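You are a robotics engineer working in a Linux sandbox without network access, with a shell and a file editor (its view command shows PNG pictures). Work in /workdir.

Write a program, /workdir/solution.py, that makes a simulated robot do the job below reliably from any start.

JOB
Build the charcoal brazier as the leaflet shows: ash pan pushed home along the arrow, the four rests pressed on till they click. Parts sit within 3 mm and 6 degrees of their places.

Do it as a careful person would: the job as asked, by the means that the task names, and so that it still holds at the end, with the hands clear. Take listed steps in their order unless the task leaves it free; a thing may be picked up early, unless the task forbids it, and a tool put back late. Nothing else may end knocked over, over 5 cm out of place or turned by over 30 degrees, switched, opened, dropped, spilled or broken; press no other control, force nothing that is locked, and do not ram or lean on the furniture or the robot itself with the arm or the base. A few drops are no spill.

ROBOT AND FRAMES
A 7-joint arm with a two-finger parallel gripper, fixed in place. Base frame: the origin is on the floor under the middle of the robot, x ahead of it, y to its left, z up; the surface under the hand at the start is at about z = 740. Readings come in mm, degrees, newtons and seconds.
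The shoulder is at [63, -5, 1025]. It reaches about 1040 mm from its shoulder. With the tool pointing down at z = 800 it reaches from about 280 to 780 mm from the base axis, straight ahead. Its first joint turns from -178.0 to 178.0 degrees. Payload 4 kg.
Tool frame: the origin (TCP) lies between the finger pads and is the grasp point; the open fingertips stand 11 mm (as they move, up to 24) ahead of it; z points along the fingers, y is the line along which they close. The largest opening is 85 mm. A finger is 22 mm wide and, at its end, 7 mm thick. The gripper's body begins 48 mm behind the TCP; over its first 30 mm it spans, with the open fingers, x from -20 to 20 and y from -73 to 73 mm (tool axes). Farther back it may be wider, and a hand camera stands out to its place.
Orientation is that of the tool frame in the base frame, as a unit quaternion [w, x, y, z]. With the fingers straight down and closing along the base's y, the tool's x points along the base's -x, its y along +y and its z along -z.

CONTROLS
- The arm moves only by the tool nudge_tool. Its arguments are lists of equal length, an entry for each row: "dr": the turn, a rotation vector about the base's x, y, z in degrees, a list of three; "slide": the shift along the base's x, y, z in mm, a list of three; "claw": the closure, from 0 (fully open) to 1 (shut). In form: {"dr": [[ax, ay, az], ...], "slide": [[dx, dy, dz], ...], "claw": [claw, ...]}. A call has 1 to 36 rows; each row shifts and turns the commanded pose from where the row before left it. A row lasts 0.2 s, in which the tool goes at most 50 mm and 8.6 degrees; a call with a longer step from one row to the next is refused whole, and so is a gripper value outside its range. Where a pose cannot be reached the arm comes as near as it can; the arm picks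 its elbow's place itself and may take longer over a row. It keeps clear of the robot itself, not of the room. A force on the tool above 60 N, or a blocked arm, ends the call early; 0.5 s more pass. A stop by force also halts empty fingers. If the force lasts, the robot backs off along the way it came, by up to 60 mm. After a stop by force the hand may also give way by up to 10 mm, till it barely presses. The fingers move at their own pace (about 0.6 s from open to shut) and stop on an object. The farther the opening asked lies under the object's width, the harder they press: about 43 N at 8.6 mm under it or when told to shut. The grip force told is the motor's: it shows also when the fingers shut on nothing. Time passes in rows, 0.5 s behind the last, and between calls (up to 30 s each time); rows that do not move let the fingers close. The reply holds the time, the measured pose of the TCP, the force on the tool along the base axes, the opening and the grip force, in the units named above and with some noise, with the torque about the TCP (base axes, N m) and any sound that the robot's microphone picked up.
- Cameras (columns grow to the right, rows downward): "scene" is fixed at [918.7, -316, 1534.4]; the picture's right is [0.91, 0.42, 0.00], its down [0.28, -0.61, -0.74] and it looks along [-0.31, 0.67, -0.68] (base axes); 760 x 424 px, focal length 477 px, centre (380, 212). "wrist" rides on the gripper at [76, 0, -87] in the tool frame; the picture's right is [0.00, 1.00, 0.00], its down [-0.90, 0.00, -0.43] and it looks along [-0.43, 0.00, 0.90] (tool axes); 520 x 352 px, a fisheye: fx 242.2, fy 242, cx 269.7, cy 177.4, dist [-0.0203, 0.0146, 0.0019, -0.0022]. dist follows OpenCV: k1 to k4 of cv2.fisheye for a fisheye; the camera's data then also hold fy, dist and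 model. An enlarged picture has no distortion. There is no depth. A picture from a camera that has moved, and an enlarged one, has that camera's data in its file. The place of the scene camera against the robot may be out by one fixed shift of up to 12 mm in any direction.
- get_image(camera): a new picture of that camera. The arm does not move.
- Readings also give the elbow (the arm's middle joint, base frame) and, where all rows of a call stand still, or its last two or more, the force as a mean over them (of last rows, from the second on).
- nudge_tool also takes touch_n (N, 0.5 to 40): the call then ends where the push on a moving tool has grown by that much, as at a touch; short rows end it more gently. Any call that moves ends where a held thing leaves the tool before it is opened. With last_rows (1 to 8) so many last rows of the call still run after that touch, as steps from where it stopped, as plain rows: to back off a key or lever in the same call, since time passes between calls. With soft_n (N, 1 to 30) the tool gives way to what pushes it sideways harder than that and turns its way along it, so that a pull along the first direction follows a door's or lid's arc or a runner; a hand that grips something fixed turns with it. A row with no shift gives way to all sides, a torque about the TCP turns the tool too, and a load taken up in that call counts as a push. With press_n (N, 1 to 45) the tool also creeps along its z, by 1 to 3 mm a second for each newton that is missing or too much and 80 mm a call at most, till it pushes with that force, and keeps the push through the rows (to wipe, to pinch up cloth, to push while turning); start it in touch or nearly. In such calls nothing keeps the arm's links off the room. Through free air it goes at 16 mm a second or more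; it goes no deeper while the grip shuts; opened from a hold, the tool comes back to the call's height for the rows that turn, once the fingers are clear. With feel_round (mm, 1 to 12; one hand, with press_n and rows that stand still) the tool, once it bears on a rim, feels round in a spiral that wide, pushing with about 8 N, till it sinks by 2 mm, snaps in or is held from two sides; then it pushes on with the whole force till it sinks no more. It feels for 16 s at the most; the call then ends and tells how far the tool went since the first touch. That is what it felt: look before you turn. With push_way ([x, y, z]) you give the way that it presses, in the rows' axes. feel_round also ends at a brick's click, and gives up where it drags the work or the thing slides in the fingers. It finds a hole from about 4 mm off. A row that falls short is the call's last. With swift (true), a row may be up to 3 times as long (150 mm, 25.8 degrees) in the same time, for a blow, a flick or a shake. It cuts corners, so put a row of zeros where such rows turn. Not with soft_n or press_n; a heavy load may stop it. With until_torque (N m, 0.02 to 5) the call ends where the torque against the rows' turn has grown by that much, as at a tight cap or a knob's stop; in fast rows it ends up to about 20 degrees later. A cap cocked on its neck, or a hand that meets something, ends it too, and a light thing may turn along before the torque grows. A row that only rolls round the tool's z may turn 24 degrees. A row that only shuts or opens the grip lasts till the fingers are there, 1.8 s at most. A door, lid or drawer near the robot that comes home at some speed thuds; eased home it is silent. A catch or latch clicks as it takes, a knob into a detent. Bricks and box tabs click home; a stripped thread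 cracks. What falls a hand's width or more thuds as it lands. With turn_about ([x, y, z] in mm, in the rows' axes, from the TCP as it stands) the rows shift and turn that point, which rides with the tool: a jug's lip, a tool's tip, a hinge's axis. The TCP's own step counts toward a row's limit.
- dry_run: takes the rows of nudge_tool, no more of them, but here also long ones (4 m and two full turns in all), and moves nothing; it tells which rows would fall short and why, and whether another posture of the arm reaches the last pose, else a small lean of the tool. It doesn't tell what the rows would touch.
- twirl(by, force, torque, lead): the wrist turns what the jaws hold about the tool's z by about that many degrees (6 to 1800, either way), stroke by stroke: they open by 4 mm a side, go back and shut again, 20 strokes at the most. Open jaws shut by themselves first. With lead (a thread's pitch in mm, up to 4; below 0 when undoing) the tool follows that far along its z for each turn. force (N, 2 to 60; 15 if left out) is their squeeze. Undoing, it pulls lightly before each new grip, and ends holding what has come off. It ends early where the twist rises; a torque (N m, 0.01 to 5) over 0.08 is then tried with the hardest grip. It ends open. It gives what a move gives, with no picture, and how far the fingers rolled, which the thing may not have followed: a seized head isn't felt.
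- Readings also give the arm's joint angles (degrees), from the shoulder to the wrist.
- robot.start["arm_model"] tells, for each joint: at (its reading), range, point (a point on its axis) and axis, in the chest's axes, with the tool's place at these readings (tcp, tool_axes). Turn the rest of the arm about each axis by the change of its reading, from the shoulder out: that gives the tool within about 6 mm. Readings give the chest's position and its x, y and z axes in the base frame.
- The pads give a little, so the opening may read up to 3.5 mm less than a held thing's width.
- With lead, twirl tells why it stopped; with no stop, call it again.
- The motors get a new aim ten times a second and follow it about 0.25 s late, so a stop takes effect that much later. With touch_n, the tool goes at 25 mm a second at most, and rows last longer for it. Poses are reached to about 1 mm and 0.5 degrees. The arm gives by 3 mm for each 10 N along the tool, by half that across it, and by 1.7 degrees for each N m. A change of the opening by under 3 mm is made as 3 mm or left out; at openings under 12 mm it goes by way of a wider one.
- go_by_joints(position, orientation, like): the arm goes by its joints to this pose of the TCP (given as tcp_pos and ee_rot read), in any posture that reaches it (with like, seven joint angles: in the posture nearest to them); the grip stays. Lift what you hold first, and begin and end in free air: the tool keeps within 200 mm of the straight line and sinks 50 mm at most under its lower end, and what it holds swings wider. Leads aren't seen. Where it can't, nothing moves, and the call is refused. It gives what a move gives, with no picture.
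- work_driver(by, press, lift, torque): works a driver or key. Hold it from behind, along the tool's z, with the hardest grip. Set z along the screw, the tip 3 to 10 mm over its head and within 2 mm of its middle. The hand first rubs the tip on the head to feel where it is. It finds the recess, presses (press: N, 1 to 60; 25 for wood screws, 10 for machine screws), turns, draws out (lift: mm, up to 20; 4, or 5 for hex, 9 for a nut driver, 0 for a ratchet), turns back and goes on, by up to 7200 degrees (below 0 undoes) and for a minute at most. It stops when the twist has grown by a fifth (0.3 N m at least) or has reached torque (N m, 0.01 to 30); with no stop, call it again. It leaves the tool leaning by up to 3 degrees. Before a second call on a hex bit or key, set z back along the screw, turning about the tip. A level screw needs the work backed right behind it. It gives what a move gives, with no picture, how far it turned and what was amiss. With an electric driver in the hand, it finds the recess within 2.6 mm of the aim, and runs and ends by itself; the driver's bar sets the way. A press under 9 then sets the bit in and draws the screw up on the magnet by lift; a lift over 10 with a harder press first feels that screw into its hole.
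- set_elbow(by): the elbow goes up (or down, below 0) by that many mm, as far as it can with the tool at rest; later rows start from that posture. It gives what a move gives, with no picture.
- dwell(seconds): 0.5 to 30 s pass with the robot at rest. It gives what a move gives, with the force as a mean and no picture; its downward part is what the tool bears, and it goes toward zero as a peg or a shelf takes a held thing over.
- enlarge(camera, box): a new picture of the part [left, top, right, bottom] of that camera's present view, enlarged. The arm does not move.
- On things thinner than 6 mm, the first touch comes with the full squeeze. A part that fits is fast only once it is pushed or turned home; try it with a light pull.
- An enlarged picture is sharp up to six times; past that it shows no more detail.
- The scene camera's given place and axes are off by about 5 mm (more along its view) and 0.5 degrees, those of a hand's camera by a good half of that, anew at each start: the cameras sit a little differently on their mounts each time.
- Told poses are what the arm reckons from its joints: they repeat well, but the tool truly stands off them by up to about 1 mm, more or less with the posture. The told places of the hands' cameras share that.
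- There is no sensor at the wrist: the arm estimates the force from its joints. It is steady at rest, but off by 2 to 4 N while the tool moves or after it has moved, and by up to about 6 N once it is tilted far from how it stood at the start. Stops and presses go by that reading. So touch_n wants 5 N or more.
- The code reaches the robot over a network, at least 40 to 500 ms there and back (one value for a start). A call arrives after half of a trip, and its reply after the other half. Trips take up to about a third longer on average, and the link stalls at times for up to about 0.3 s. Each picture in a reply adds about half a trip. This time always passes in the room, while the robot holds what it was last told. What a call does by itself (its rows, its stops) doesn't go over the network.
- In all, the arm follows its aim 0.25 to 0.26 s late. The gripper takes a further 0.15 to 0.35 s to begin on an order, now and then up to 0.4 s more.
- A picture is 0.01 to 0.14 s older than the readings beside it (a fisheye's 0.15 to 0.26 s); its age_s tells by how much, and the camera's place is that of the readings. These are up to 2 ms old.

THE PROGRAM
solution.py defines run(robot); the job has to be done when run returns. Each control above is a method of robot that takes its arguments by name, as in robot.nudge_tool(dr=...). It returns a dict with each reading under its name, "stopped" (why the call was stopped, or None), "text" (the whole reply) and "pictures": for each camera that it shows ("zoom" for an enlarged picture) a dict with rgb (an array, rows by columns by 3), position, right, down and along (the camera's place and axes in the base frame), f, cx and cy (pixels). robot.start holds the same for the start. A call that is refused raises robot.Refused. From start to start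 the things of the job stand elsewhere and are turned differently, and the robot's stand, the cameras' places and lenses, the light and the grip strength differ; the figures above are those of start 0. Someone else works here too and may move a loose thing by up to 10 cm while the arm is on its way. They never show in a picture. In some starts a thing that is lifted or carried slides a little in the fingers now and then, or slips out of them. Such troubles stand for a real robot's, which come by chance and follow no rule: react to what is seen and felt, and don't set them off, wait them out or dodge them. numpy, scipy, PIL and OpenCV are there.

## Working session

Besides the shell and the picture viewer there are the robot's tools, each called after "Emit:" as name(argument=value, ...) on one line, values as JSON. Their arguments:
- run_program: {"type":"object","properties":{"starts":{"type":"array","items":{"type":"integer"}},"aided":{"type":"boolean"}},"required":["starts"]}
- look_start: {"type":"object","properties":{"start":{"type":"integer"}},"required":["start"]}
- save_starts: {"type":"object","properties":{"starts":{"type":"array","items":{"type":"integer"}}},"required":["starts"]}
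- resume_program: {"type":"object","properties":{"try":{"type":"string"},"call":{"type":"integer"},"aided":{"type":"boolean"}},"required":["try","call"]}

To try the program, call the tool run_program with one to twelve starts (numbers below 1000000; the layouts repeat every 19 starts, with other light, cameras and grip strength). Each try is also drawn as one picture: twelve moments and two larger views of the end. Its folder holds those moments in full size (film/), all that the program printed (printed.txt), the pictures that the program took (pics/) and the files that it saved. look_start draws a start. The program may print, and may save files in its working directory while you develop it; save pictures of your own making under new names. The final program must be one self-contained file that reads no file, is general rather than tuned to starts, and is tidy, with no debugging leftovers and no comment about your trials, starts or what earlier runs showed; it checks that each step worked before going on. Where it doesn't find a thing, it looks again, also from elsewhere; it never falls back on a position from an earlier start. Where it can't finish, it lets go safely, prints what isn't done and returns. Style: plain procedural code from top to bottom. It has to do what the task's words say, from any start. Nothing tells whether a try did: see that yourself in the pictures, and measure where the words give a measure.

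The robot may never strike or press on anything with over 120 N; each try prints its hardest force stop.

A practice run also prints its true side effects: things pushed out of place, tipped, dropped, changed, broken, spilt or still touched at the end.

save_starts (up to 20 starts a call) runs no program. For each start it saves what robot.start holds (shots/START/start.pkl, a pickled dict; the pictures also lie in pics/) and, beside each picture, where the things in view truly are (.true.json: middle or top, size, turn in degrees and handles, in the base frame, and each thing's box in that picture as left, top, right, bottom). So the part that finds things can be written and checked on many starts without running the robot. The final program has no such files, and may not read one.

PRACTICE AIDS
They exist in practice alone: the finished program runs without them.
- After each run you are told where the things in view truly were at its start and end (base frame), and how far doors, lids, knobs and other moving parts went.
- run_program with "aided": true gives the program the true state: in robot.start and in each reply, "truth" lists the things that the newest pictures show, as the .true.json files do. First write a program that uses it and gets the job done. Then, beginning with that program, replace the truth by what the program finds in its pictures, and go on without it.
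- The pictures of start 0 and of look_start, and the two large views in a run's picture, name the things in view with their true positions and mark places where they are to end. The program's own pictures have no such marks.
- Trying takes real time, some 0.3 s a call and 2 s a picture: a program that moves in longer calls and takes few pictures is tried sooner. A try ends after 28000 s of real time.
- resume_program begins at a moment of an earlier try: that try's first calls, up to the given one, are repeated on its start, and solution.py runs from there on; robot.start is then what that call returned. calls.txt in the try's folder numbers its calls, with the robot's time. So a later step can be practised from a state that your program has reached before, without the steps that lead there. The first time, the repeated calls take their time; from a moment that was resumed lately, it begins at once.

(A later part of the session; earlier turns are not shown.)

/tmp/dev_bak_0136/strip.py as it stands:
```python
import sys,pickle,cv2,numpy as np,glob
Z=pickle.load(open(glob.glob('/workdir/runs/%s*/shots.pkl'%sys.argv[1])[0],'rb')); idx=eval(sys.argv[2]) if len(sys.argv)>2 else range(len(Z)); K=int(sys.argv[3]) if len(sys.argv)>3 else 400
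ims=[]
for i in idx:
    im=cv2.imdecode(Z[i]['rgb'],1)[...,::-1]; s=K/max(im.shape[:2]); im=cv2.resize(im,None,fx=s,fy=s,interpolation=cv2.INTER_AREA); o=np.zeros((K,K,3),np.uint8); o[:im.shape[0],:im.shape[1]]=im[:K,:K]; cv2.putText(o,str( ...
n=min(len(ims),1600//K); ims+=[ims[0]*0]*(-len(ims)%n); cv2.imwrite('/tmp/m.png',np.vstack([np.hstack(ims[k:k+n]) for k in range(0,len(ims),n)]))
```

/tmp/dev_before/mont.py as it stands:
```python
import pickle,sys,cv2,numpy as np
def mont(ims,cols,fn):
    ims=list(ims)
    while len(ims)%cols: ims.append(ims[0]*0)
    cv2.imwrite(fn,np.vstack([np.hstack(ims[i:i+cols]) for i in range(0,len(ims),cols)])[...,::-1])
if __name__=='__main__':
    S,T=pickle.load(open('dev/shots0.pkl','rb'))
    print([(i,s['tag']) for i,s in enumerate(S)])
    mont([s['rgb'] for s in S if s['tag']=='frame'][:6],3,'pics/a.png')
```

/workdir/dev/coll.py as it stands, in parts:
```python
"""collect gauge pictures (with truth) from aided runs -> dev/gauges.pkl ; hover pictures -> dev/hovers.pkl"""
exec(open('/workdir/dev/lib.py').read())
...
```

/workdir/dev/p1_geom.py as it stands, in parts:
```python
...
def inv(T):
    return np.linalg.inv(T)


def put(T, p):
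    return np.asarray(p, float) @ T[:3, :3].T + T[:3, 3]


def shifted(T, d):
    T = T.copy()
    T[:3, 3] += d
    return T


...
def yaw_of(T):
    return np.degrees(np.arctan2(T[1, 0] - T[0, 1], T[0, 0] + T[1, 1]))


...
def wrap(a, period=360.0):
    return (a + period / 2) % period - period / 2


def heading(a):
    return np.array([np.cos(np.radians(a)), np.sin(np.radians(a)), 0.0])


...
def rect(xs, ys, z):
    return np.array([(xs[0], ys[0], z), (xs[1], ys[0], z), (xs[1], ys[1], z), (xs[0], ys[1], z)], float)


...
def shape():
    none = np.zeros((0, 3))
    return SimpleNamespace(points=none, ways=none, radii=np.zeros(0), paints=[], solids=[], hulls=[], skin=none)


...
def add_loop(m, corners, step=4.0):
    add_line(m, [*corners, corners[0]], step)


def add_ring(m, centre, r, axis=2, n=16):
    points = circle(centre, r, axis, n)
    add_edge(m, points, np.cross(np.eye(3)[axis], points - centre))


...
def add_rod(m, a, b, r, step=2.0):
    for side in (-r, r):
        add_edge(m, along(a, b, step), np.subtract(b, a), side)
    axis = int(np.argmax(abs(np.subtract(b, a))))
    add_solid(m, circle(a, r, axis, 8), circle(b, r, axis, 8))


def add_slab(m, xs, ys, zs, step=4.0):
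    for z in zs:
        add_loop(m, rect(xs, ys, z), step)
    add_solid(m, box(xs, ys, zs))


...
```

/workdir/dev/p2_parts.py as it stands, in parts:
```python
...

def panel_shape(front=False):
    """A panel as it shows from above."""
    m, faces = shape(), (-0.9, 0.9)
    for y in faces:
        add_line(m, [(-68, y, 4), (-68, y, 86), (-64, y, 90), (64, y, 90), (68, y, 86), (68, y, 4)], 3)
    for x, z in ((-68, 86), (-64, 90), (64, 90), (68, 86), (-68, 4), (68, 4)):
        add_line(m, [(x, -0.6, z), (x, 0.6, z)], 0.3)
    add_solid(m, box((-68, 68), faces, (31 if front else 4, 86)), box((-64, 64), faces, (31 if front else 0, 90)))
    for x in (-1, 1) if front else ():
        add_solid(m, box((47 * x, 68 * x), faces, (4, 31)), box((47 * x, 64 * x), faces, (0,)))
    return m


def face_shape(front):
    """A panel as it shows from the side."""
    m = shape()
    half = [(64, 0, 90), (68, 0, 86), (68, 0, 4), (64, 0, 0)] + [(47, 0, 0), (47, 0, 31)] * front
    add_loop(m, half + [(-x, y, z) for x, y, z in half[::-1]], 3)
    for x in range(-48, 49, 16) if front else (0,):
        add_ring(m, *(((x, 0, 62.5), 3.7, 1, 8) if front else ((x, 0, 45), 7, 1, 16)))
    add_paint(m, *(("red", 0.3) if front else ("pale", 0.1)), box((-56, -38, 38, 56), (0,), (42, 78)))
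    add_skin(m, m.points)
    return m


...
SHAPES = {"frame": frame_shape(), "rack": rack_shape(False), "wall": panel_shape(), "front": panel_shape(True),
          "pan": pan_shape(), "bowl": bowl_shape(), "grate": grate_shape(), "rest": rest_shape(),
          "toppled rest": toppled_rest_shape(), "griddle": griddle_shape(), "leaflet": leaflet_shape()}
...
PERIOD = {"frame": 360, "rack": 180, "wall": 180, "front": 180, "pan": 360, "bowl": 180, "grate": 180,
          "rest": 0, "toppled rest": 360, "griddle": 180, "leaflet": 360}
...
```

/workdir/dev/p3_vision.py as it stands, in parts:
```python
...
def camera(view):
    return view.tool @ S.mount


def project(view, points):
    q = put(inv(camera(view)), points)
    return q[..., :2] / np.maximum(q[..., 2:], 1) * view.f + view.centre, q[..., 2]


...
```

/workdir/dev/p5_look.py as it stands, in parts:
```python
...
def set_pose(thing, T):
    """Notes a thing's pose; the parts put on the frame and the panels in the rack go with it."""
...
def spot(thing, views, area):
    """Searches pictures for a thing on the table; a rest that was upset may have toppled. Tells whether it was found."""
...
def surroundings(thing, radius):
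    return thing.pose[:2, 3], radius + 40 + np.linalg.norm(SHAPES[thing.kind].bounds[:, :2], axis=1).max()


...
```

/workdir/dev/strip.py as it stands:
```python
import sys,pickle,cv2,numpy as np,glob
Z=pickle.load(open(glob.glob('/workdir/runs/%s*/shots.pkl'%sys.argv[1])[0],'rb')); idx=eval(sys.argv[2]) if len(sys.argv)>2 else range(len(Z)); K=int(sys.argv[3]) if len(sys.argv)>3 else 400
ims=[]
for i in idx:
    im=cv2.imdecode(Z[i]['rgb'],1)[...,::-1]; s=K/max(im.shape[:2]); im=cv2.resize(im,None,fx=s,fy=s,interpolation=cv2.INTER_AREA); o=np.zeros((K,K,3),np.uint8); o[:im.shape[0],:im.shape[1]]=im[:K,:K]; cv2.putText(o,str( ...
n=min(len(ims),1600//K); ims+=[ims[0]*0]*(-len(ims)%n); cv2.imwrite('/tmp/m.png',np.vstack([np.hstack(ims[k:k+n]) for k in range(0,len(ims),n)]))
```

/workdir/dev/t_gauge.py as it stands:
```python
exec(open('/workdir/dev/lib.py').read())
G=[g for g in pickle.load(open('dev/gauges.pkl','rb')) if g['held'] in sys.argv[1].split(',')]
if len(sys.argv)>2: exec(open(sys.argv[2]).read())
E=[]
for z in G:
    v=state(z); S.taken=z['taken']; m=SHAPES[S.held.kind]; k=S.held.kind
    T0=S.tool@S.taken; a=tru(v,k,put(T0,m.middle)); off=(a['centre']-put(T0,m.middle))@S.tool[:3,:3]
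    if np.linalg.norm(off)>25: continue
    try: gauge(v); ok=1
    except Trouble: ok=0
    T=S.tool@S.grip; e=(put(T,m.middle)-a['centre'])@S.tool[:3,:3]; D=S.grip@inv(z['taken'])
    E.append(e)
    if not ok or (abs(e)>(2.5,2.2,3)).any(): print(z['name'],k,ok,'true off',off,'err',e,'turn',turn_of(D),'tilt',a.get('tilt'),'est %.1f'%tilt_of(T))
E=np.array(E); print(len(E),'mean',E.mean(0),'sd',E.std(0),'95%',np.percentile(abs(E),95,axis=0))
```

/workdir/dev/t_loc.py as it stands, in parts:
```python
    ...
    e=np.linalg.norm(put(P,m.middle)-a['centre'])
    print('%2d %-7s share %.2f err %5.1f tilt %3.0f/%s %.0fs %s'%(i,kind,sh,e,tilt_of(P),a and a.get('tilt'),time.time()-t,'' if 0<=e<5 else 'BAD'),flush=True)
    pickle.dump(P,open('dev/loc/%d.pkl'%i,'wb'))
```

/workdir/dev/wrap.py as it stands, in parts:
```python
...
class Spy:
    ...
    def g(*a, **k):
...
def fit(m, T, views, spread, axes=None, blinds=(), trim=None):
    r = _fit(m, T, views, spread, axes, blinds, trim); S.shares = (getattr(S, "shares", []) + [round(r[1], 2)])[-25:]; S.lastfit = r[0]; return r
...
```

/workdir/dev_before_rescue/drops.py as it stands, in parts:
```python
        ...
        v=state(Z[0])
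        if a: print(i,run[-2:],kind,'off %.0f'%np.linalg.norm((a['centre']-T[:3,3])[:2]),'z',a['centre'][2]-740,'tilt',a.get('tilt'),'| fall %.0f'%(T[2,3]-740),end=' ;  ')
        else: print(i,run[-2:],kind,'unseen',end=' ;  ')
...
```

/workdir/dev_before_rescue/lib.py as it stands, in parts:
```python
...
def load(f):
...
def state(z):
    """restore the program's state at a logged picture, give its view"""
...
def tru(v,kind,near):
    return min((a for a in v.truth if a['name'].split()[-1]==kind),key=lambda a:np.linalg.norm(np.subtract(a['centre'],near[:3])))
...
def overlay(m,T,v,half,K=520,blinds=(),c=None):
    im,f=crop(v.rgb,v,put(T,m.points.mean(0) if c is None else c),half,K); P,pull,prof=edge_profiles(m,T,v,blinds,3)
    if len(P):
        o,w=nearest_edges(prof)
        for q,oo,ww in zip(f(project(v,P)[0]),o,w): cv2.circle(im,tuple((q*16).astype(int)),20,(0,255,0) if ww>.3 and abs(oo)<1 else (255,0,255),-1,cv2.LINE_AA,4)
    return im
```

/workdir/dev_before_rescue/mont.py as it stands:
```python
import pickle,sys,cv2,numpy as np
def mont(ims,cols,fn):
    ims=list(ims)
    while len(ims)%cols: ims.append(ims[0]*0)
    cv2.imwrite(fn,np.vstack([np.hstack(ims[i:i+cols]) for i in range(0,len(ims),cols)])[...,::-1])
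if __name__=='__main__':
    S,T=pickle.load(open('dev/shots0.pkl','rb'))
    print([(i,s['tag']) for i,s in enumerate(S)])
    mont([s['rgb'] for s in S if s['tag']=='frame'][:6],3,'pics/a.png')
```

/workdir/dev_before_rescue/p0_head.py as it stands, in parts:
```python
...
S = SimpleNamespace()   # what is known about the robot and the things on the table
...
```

```bash
cd /workdir; for v in "4 0.15" "5 0.12"; do set -- $v; cat > /tmp/v$1.py <<EOF
_s=open('dev/p2_parts.py').read(); _a=_s.index('def panel_shape'); _b=_s.index('def face_shape'); exec(_s[_a:_b].replace('(68, y, 4)], 3)','(68, y, 4)], $1)').replace('0.6, z)], 0.3)','0.6, z)], $2)'))
SHAPES['wall']=panel_shape(); SHAPES['front']=panel_shape(True)
EOF
(export OMP_NUM_THREADS=1; python dev/t_gauge.py wall,front /tmp/v$1.py > /tmp/o$1.txt) & done; wait; cat /tmp/o4.txt; echo; cat /tmp/o5.txt
```

```text
022_start48:18 wall 1 true off [-0.11  0.4  12.9 ] err [ 6.04 -0.22 -9.38] turn [ 0.11  0.21 -0.03] tilt 0 est 0.3
022_start50:14 wall 1 true off [-1.05  0.11  5.8 ] err [ 0.39  0.14 -4.56] turn [-0.07  0.03 -0.36] tilt 0 est 0.3
023_start52:30 wall 1 true off [-0.09  0.55  5.21] err [ 0.2  -0.98 -4.55] turn [ 0.47 -0.17 -0.  ] tilt 0 est 0.2
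029_start64:22 wall 1 true off [0.62 1.56 5.6 ] err [-1.88 -2.68 -7.18] turn [0.39 0.04 0.2 ] tilt 4 est 0.8
035_start66:8 front 1 true off [0.65 1.68 5.77] err [ 0.79  0.67 -5.01] turn [-1.77 -0.26  0.59] tilt 89 est 90.1
036_start66:9 front 1 true off [-1.14  0.16  7.01] err [-0.17 -0.07 -6.06] turn [-0.02  0.02 -0.01] tilt 91 est 90.3
044_start71:23 wall 1 true off [ 0.59 -0.93  0.4 ] err [-0.22  2.35 -0.81] turn [-1.55 -0.17 -0.11] tilt 0 est 1.5
044_start71:28 wall 1 true off [-0.07 -1.01  0.19] err [-0.36  2.49 -0.39] turn [-1.6  -0.04 -0.08] tilt 2 est 3.2
237 mean [ 0.28  0.05 -0.72] sd [0.61 0.65 1.1 ] 95% [1.18 1.29 1.81]

022_start48:18 wall 1 true off [-0.11  0.4  12.9 ] err [ 5.52 -0.2  -9.86] turn [ 0.08 -0.42 -0.03] tilt 0 est 0.4
022_start50:14 wall 1 true off [-1.05  0.11  5.8 ] err [ 0.38  0.15 -4.39] turn [-0.07  0.03 -0.36] tilt 0 est 0.3
023_start50:31 front 1 true off [-0.35  0.48  5.7 ] err [ 0.96 -0.08 -5.3 ] turn [-0.29  0.02 -0.21] tilt 0 est 0.3
023_start50:33 front 1 true off [ 0.3  -0.12  5.6 ] err [ 8.08  0.49 -5.46] turn [-0.27  0.03 -0.24] tilt 0 est 0.5
023_start52:30 wall 1 true off [-0.09  0.55  5.21] err [ 0.2  -0.97 -4.62] turn [ 0.46 -0.17  0.01] tilt 0 est 0.2
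029_start64:22 wall 1 true off [0.62 1.56 5.6 ] err [-1.93 -2.65 -7.01] turn [0.39 0.03 0.22] tilt 4 est 0.8
036_start66:9 front 1 true off [-1.14  0.16  7.01] err [-0.13 -0.08 -6.1 ] turn [-0.02  0.   -0.01] tilt 91 est 90.3
044_start71:23 wall 1 true off [ 0.59 -0.93  0.4 ] err [-0.23  2.34 -0.8 ] turn [-1.54 -0.18 -0.11] tilt 0 est 1.5
044_start71:28 wall 1 true off [-0.07 -1.01  0.19] err [-0.34  2.48 -0.41] turn [-1.59 -0.03 -0.08] tilt 2 est 3.2
237 mean [ 0.32  0.04 -0.81] sd [0.78 0.63 1.15] 95% [1.24 1.18 2.07]
```

```bash
cd /workdir; export OMP_NUM_THREADS=1; python dev/t_gauge.py rest,grate > /tmp/o1.txt & python dev/t_gauge.py pan,bowl,griddle > /tmp/o2.txt; wait; cat /tmp/o1.txt; echo; cat /tmp/o2.txt
```

```text
022_start49:92 rest 1 true off [ 1.68 -0.05 -6.24] err [-2.38 -0.2   3.04] turn [-0.27 -0.18 -0.02] tilt 1 est 1.7
029_start59:26 grate 0 true off [-1.    0.14 -0.97] err [ 1.   -0.14  0.97] turn [0. 0. 0.] tilt 0 est 0.2
044_start73:59 grate 0 true off [-11.53  -0.24  -2.32] err [11.53  0.24  2.32] turn [0. 0. 0.] tilt 0 est 0.2
270 mean [-0.53  0.04  1.2 ] sd [0.91 0.54 0.56] 95% [1.45 0.99 2.03]

022_start50:84 griddle 1 true off [-5.47 -0.32 10.63] err [-2.61 -0.71 -3.14] turn [  2.39 -14.56   0.3 ] tilt 15 est 15.1
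022_start50:88 griddle 0 true off [10.27 -0.12  8.82] err [-12.53  -0.53  -7.42] turn [ 1.15 -0.05  0.38] tilt 28 est 1.1
041_start51:13 bowl 0 true off [-1.73 -6.7  20.63] err [  0.96   6.32 -18.84] turn [ 0.86 -0.04  0.03] tilt 11 est 0.2
188 mean [-0.02 -0.01  0.28] sd [1.29 0.74 1.62] 95% [1.8  1.15 1.28]
```

```bash
cd /workdir; cat > dev/t_hover.py <<'EOF'
exec(open('/workdir/dev/lib.py').read())
H=[g for g in pickle.load(open('dev/hovers.pkl','rb')) if g['kind'] in sys.argv[1].split(',')]
SH=[]; _find=find
def find(*a,**k):
    r=_find(*a,**k); SH.append(r[1]); return r
rng=np.random.default_rng(1); R={}
for z in H:
  for jig in (0,1):
    v=state(z); k=z['kind']; m=SHAPES[k]
    t=min((t for t in S.things if t.kind==k and t.state!='built'),key=lambda t:np.linalg.norm((t.pose-S.tool)[:2,3])) 
    a=tru(v,k,put(t.pose,m.middle)); off=np.linalg.norm((a['centre']-put(t.pose,m.middle))[:2])
    if a.get('tilt',0)>3: continue
    if jig:
        if off>5: continue
        set_pose(t,shifted(t.pose,rng.uniform(5,25)*heading(rng.uniform(0,360))))
    ok=spot(t,[v],surroundings(t,30)); e=(put(t.pose,m.middle)-a['centre'])[:2]; dy=wrap(yaw_of(t.pose)-a['yaw'],PERIOD[k] or 1e-3)
    if ok: R.setdefault(k,[]).append([np.linalg.norm(e),abs(dy),SH[-1]])
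    if (not ok and off<25) or (ok and (np.linalg.norm(e)>3 or abs(dy)>3)): print(z['name'],k,'jig',jig,'off %.0f'%off,ok,e,'%.1f'%dy,'share %.2f'%SH[-1])
for k,r in R.items(): print(k,len(r),'err',np.percentile(np.array(r)[:,0],[50,95]),'share',np.percentile(np.array(r)[:,2],[0,5,50]))
EOF
export OMP_NUM_THREADS=1; python dev/t_hover.py rest,grate > /tmp/o1.txt & python dev/t_hover.py pan,bowl,griddle,frame > /tmp/o2.txt; wait; cat /tmp/o1.txt; echo; cat /tmp/o2.txt; python dev/strip.py 029_start59 "[25,26]" 520
```

```text
022_start42:46 grate jig 1 off 1 True [ 5.78 -0.91] 0.5 share 0.54
022_start47:47 grate jig 1 off 0 True [6.19 0.01] -0.2 share 0.51
022_start48:67 rest jig 1 off 1 False [-6.25 -0.42] 0.0 share 0.00
022_start49:57 grate jig 1 off 1 True [ 2.84 -4.54] -0.4 share 0.51
022_start49:64 rest jig 0 off 0 False [-0.12  0.07] 0.0 share 0.00
022_start49:64 rest jig 1 off 0 False [-1.19 16.89] 0.0 share 0.00
022_start49:103 rest jig 1 off 1 False [7.38 4.96] 0.0 share 0.00
022_start50:34 grate jig 1 off 1 False [-22.7   4.8] 0.9 share 0.00
023_start50:38 grate jig 1 off 1 True [5.63 1.25] 0.9 share 0.48
023_start50:78 rest jig 0 off 1 True [-4.52 -0.35] 0.0 share 0.51
023_start50:78 rest jig 1 off 1 False [-5.64 12.13] 0.0 share 0.00
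023_start54:54 grate jig 1 off 1 True [2.99 4.8 ] 0.3 share 0.52
023_start54:75 rest jig 1 off 1 True [1.95 7.02] 0.0 share 0.47
029_start59:30 rest jig 0 off 3 True [-1.82 -2.65] 0.0 share 0.52
029_start59:30 rest jig 1 off 3 True [-1.79 -2.63] -0.0 share 0.52
029_start65:112 rest jig 0 off 2 False [ 2.05 -0.29] -0.0 share 0.00
029_start65:112 rest jig 1 off 2 False [-15.26 -13.83] -0.0 share 0.00
044_start69:56 grate jig 0 off 1 True [2.79 6.15] -0.4 share 0.50
044_start70:58 rest jig 0 off 1 True [3.49 1.57] -0.0 share 0.52
044_start70:58 rest jig 1 off 1 True [3.53 1.47] -0.0 share 0.55
044_start70:63 rest jig 0 off 1 True [4.   0.64] -0.0 share 0.55
044_start70:63 rest jig 1 off 1 True [4.14 0.55] -0.0 share 0.53
044_start73:56 grate jig 0 off 0 True [6.79 9.74] 0.3 share 0.48
044_start73:56 grate jig 1 off 0 True [6.78 9.75] 0.3 share 0.48
044_start73:58 grate jig 0 off 12 True [6.39 9.51] 0.4 share 0.47
044_start73:75 rest jig 0 off 2 True [2.39 2.99] -0.0 share 0.50
044_start73:75 rest jig 1 off 2 True [3.07 2.97] -0.0 share 0.53
grate 56 err [0.56 7.93] share [0.47 0.48 0.66]
rest 230 err [0.86 1.87] share [0.47 0.53 0.86]

023_start55:19 frame jig 0 off 1 False [-0.85  0.17] -0.1 share 0.00
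023_start55:19 frame jig 1 off 1 True [7.05 2.28] -0.4 share 0.46
023_start55:22 frame jig 0 off 0 True [6.5  2.32] 0.0 share 0.47
023_start55:22 frame jig 1 off 0 False [-10.98   6.32] -0.2 share 0.00
044_start71:47 pan jig 0 off 1 False [0.94 0.17] -0.6 share 0.00
044_start71:47 pan jig 1 off 1 False [  3.31 -15.46] -0.6 share 0.00
griddle 56 err [0.73 1.42] share [0.58 0.61 0.76]
frame 53 err [0.72 1.75] share [0.46 0.8  0.86]
pan 74 err [1.03 1.75] share [0.75 0.77 0.92]
bowl 79 err [0.56 1.49] share [0.52 0.62 0.77]
```

View /tmp/m.png

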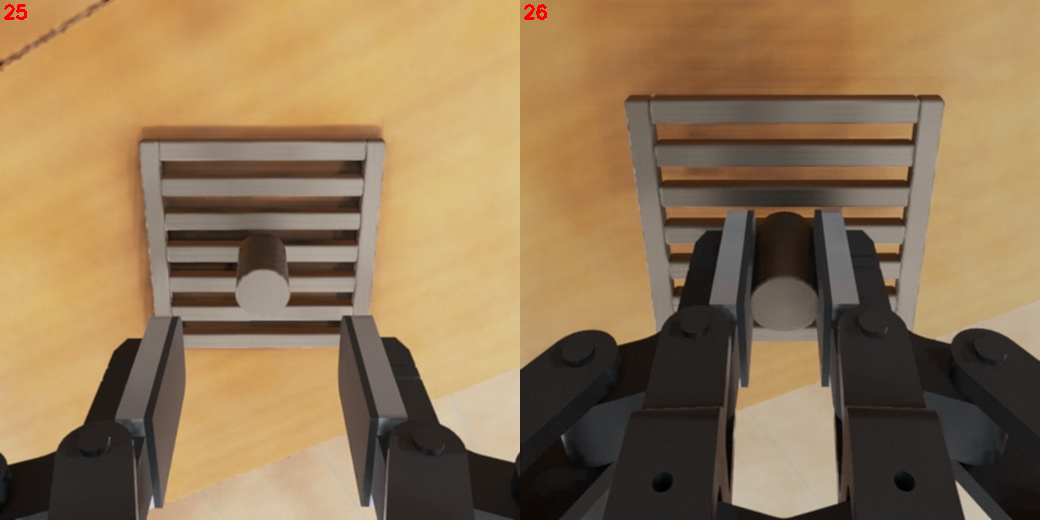

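```bash
cd /workdir; cat > /tmp/t.py <<'EOF'
exec(open('/workdir/dev/lib.py').read())
H={g['name']:g for g in pickle.load(open('dev/hovers.pkl','rb'))}
ims=[]
for n in ('044_start69:56','022_start47:47','044_start70:58','044_start70:63','022_start49:64','023_start50:78','029_start65:112','023_start55:22'):
    z=H[n]; v=state(z); k=z['kind']; m=SHAPES[k]
    t=min((t for t in S.things if t.kind==k and t.state!='built'),key=lambda t:np.linalg.norm((t.pose-S.tool)[:2,3])) 
    T,sh=fit(m,t.pose,[v],(.7,.7,0,0,0,.5)); print(n,sh)
    ims.append(overlay(m,T,v,{'grate':50,'rest':24,'frame':150}[k],400))
cv2.imwrite('/tmp/m.png',np.vstack([np.hstack(ims[:4]),np.hstack(ims[4:])])[...,::-1])
EOF
python /tmp/t.py
```

```text
044_start69:56 0.7051216959953308
022_start47:47 0.6967689394950867
044_start70:58 0.4496024549007416
044_start70:63 0.5697843432426453
022_start49:64 0.0
023_start50:78 0.6068578362464905
029_start65:112 0.0
023_start55:22 0.8561369180679321
```

View /tmp/m.png

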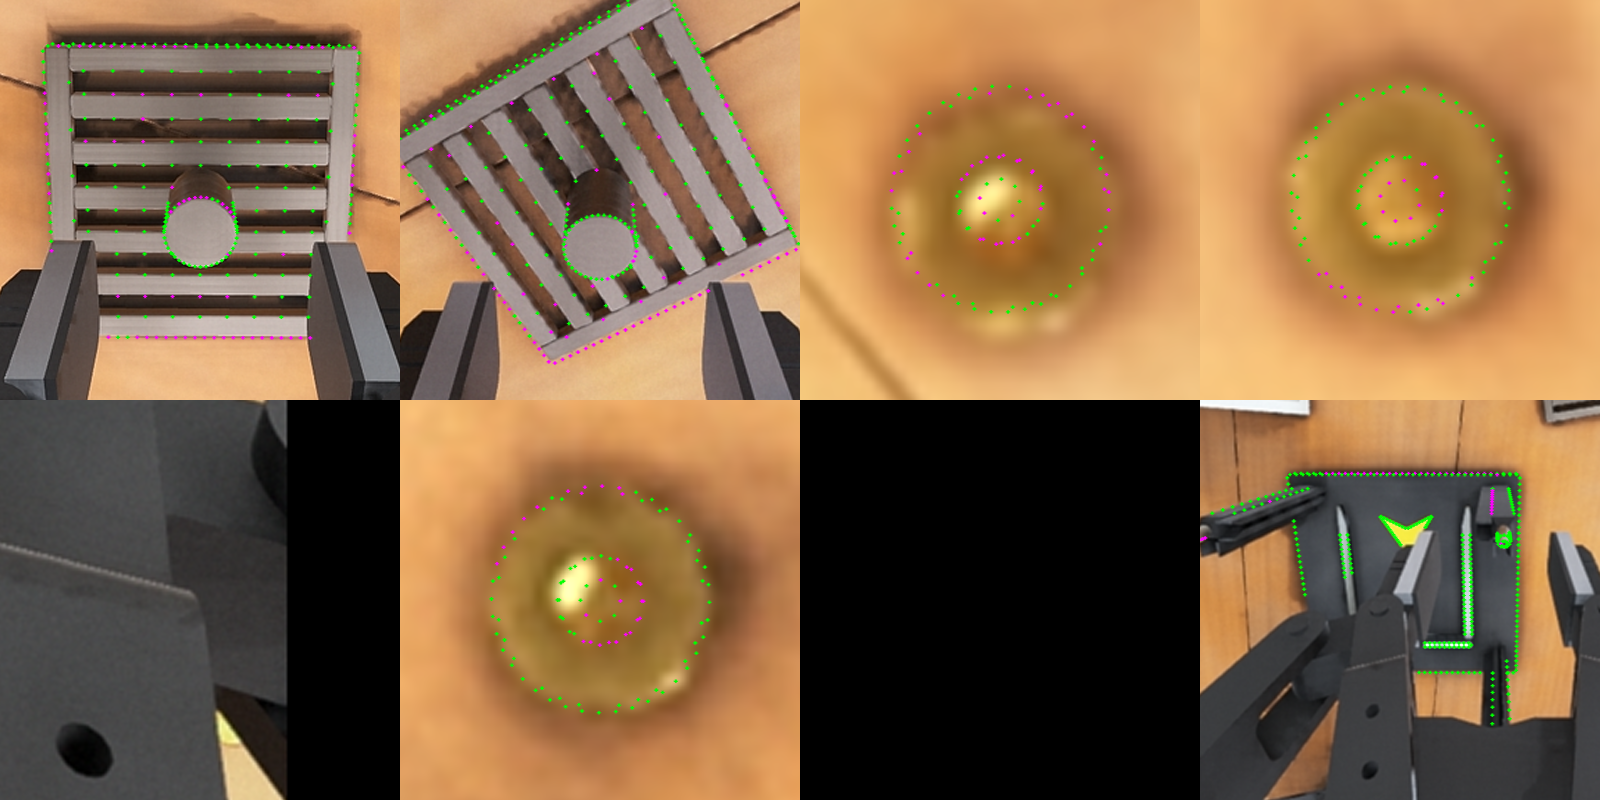

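```bash
cd /workdir; cat > /tmp/t.py <<'EOF'
exec(open('/workdir/dev/lib.py').read())
from scipy.optimize import minimize
D=[]
for z in [g for g in pickle.load(open('dev/hovers.pkl','rb')) if g['kind']=='grate'][:22:2]+[g for g in pickle.load(open('dev/gauges.pkl','rb')) if g['held']=='grate'][:66:6]:
    v=state(z)
    if 'taken' in z: D.append((v,S.tool@z['taken'],(1,.7,1,1,1,1)))
    else: D.append((v,next(t for t in S.things if t.kind=='grate').pose,(.7,.7,0,0,0,.5)))
def mk(hx,hy,top,pitch,w,ln,r,h,zb):
    m=shape(); add_slab(m,(-hx,hx),(-hy,hy),(0,top),2.5)
    for k in range(-3,3): add_loop(m,rect((pitch*(k+.5)-w/2,pitch*(k+.5)+w/2),(-ln,ln),zb),7)
    add_rod(m,(0,0,8),(0,0,h),r,3); add_ring(m,(0,0,h),r,2,40); return m
def score(p,rep=0):
    m=mk(*p); out=[]
    for i,(v,T,sp) in enumerate(D):
        T,sh=fit(m,T,[v],sp); out.append(sh)
    if rep: print(np.round(out,2))
    return np.mean(out)
p=np.array([38,38,6,11.7,5.7,32,8,32,6.]); best=score(p,1); print(best)
for step in (.5,.25):
  for _ in range(2):
    for i in range(9):
        for s in (1,-1):
            while True:
                q=p.copy(); q[i]+=s*step*(.25 if i==3 else 1); sc=score(q)
                if sc>best+.001: p,best=q,sc
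                else: break
    print(p,best,flush=True)
score(p,1)
EOF
export OMP_NUM_THREADS=1; timeout 560 python /tmp/t.py
```

```text
[0.53 0.47 0.85 0.46 0.54 0.5  0.28 0.33 0.72 0.82 0.55 0.66 0.62 0.44 0.84 0.57 0.77 0.76 0.56 0.48 0.45 0.68]
0.5853728597814386
[38.  38.   6.  11.7  5.7 32.   8.  33.5  6. ] 0.5956981845877387
[38.  38.   6.  11.7  5.7 32.   8.  33.5  6. ] 0.5956981845877387
[38.  38.   6.  11.7  5.7 32.   8.  33.5  6. ] 0.5956981845877387
[38.  38.   6.  11.7  5.7 32.   8.  33.5  6. ] 0.5956981845877387
[0.46 0.44 0.86 0.45 0.54 0.5  0.28 0.34 0.83 0.84 0.56 0.68 0.6  0.48 0.89 0.58 0.76 0.78 0.58 0.48 0.44 0.74]
```

```bash
cd /workdir; cat > /tmp/t.py <<'EOF'
exec(open('/workdir/dev/lib.py').read())
G=[g for g in pickle.load(open('dev/gauges.pkl','rb')) if g['held']=='grate']
R=[]
for z in G:
    v=state(z); m=SHAPES['grate']; T,sh=fit(m,S.tool@z['taken'],[v],(1.5,.7,1.5,1,2,1),axes=S.tool); R.append((sh,z['name'],overlay(m,T,v,48,520),v.f))
R.sort(key=lambda r:r[0]); print([(round(r[0],2),r[1],int(r[3])) for r in R[:14]], np.median([r[0] for r in R]))
ims=[r[2] for r in R[1:12:2]]
cv2.imwrite('/tmp/m.png',np.vstack([np.hstack(ims[:3]),np.hstack(ims[3:])])[...,::-1])
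EOF
python /tmp/t.py
```

```text
[(0.35, '044_start73:59', 519), (0.43, '044_start69:57', 517), (0.49, '029_start59:26', 518), (0.5, '044_start69:59', 507), (0.62, '023_start52:53', 454), (0.64, '044_start71:65', 465), (0.64, '022_start38:53', 483), (0.68, '044_start74:55', 482), (0.68, '029_start57:35', 442), (0.68, '022_start48:51', 472), (0.69, '022_start38:55', 487), (0.7, '044_start74:57', 479), (0.7, '044_start73:67', 519), (0.7, '022_start48:53', 474)] 0.7592655420303345
```

View /tmp/m.png

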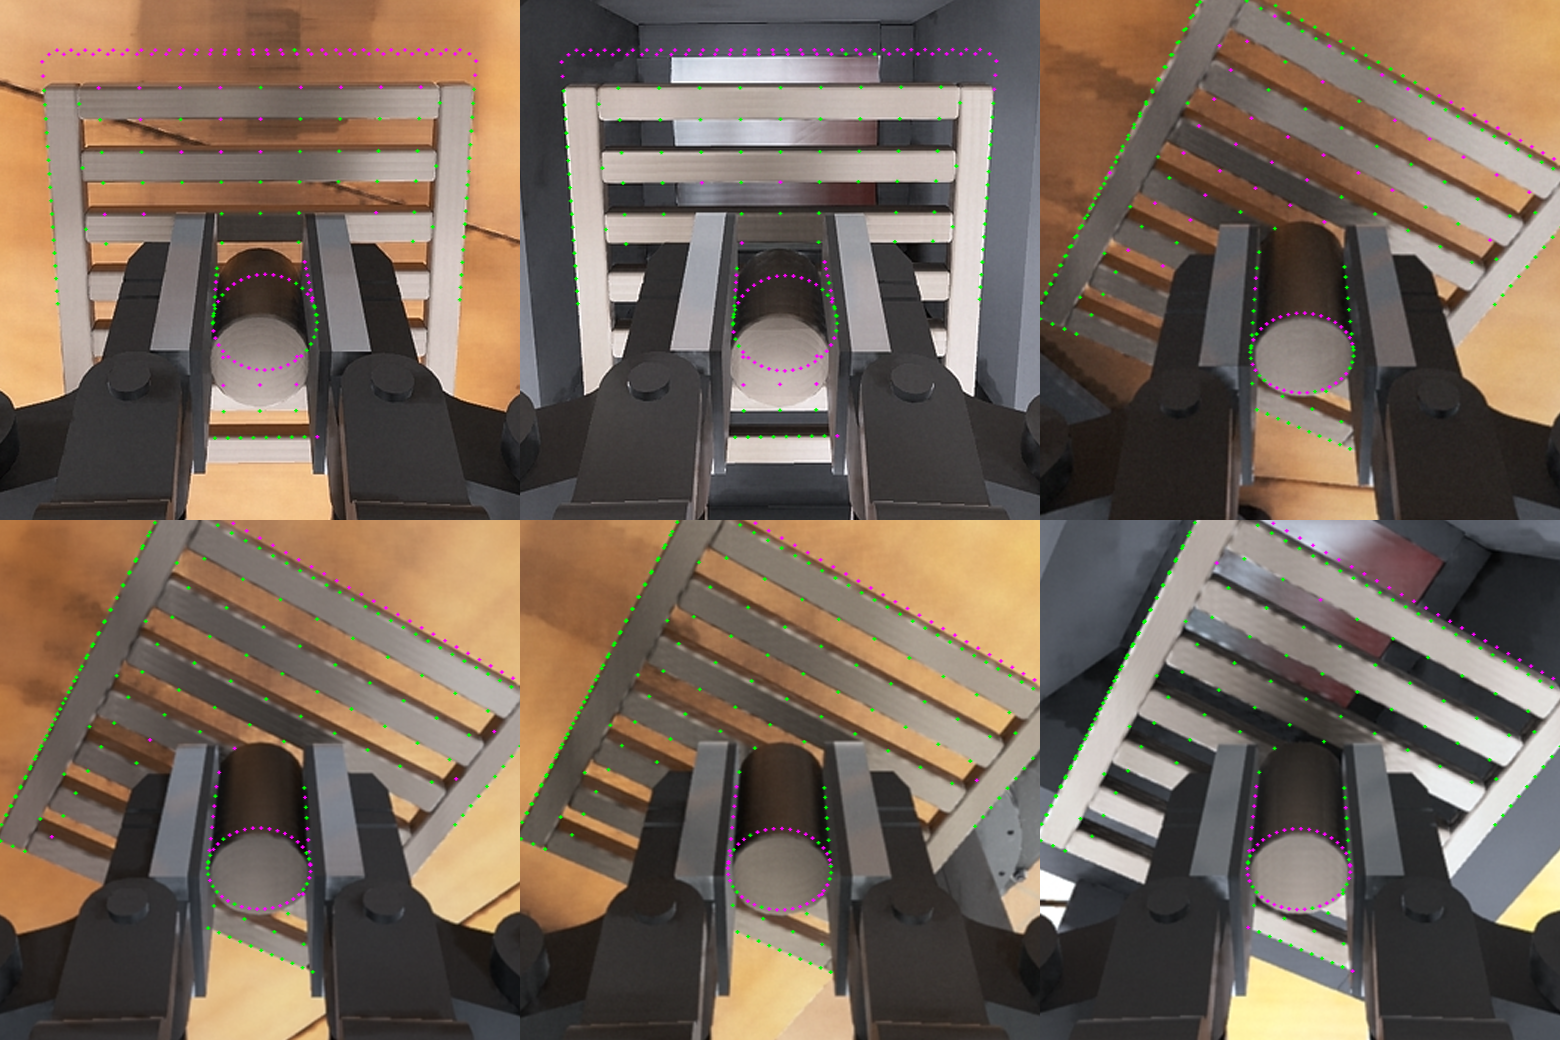

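```bash
cd /workdir; cat > /tmp/t.py <<'EOF'
exec(open('/workdir/dev/lib.py').read())
D=[]
for z in [g for g in pickle.load(open('dev/hovers.pkl','rb')) if g['kind']=='grate']+[g for g in pickle.load(open('dev/gauges.pkl','rb')) if g['held']=='grate'][::4]:
    v=state(z); m=SHAPES['grate']
    if 'taken' in z: T,sh=fit(m,S.tool@z['taken'],[v],(1.5,.7,1.5,1,2,1),axes=S.tool); sp=(.7,.7,.7,.5,.5,.5)
    else: T,sh=fit(m,next(t for t in S.things if t.kind=='grate').pose,[v],(2.5,2.5,0,0,0,3)); sp=(.5,.5,0.5,0,0,.5)
    if sh>.6: D.append((v,T,sp))
D=D[::2]; print(len(D))
def mk(hx,hy,top,pitch,w,ln,r,h,zb):
    m=shape(); add_slab(m,(-hx,hx),(-hy,hy),(0,top),2.5)
    for k in range(-3,3): add_loop(m,rect((pitch*(k+.5)-w/2,pitch*(k+.5)+w/2),(-ln,ln),zb),7)
    add_rod(m,(0,0,8),(0,0,h),r,3); add_ring(m,(0,0,h),r,2,40); return m
def score(p,rep=0):
    m=mk(*p); out=[fit(m,T,[v],sp)[1] for v,T,sp in D]
    if rep: print(np.round(out,2))
    return np.mean(out)
p=np.array([37.5,37.5,6,11.67,5.7,32,8,33,6.]); best=score(p,1); print(best)
for step in (.5,.5,.25):
    for i in range(9):
        for s in (1,-1):
            while True:
                q=p.copy(); q[i]+=s*step*(.25 if i==3 else 1); sc=score(q)
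                if sc>best+.002: p,best=q,sc
                else: break
    print(p,best,flush=True)
score(p,1)
EOF
export OMP_NUM_THREADS=1; timeout 560 python /tmp/t.py
```

```text
20
[0.39 0.89 0.78 0.7  0.7  0.5  0.46 0.36 0.65 0.34 0.36 0.81 0.47 0.88 0.7  0.75 0.22 0.31 0.4  0.93]
0.5796206444501877
[37.5  37.5   6.5  11.67  5.7  32.    8.   32.5   6.  ] 0.6099197074770928
[37.5  37.5   6.5  11.67  5.7  32.    8.   32.5   6.  ] 0.6099197074770928
[37.5  37.25  6.5  11.67  5.7  32.    8.   32.5   6.  ] 0.6339058727025986
[0.42 0.85 0.83 0.8  0.68 0.34 0.45 0.69 0.72 0.38 0.45 0.67 0.55 0.94 0.74 0.81 0.29 0.58 0.56 0.93]
```

```bash
cd /workdir; cat > /tmp/t.py <<'EOF'
exec(open('/workdir/dev/lib.py').read())
H={g['name']:g for g in pickle.load(open('dev/hovers.pkl','rb'))}
ims=[]
for n in ('044_start69:56','022_start47:47'):
    z=H[n]; v=state(z); m=SHAPES['grate']; T,sh=fit(m,next(t for t in S.things if t.kind=='grate').pose,[v],(.7,.7,0,0,0,.5))
    x,y=np.meshgrid(np.arange(-44,44,.11),np.arange(-44,44,.11)); uv=project(v,put(T,np.dstack([x,y,0*x+6])))[0]
    im=cv2.remap(v.rgb,uv[...,0].astype('f'),uv[...,1].astype('f'),cv2.INTER_CUBIC)
    for a in range(-40,41,2):
        c=int((a+44)/.11); L=14 if a%10==0 else 6; col=(255,0,0) if a%10==0 else (0,0,255)
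        for o in (120,400,680): cv2.line(im,(c,o-L),(c,o+L),col,1); cv2.line(im,(o-L+40,c),(o+L+40,c),col,1)
    ims.append(im); print(put(inv(T),camera(v)[:3,3]))
cv2.imwrite('/tmp/m.png',np.hstack(ims)[...,::-1])
EOF
python /tmp/t.py
```

```text
[ 53.24   0.49 188.06]
[-37.86 -64.74 169.19]
```

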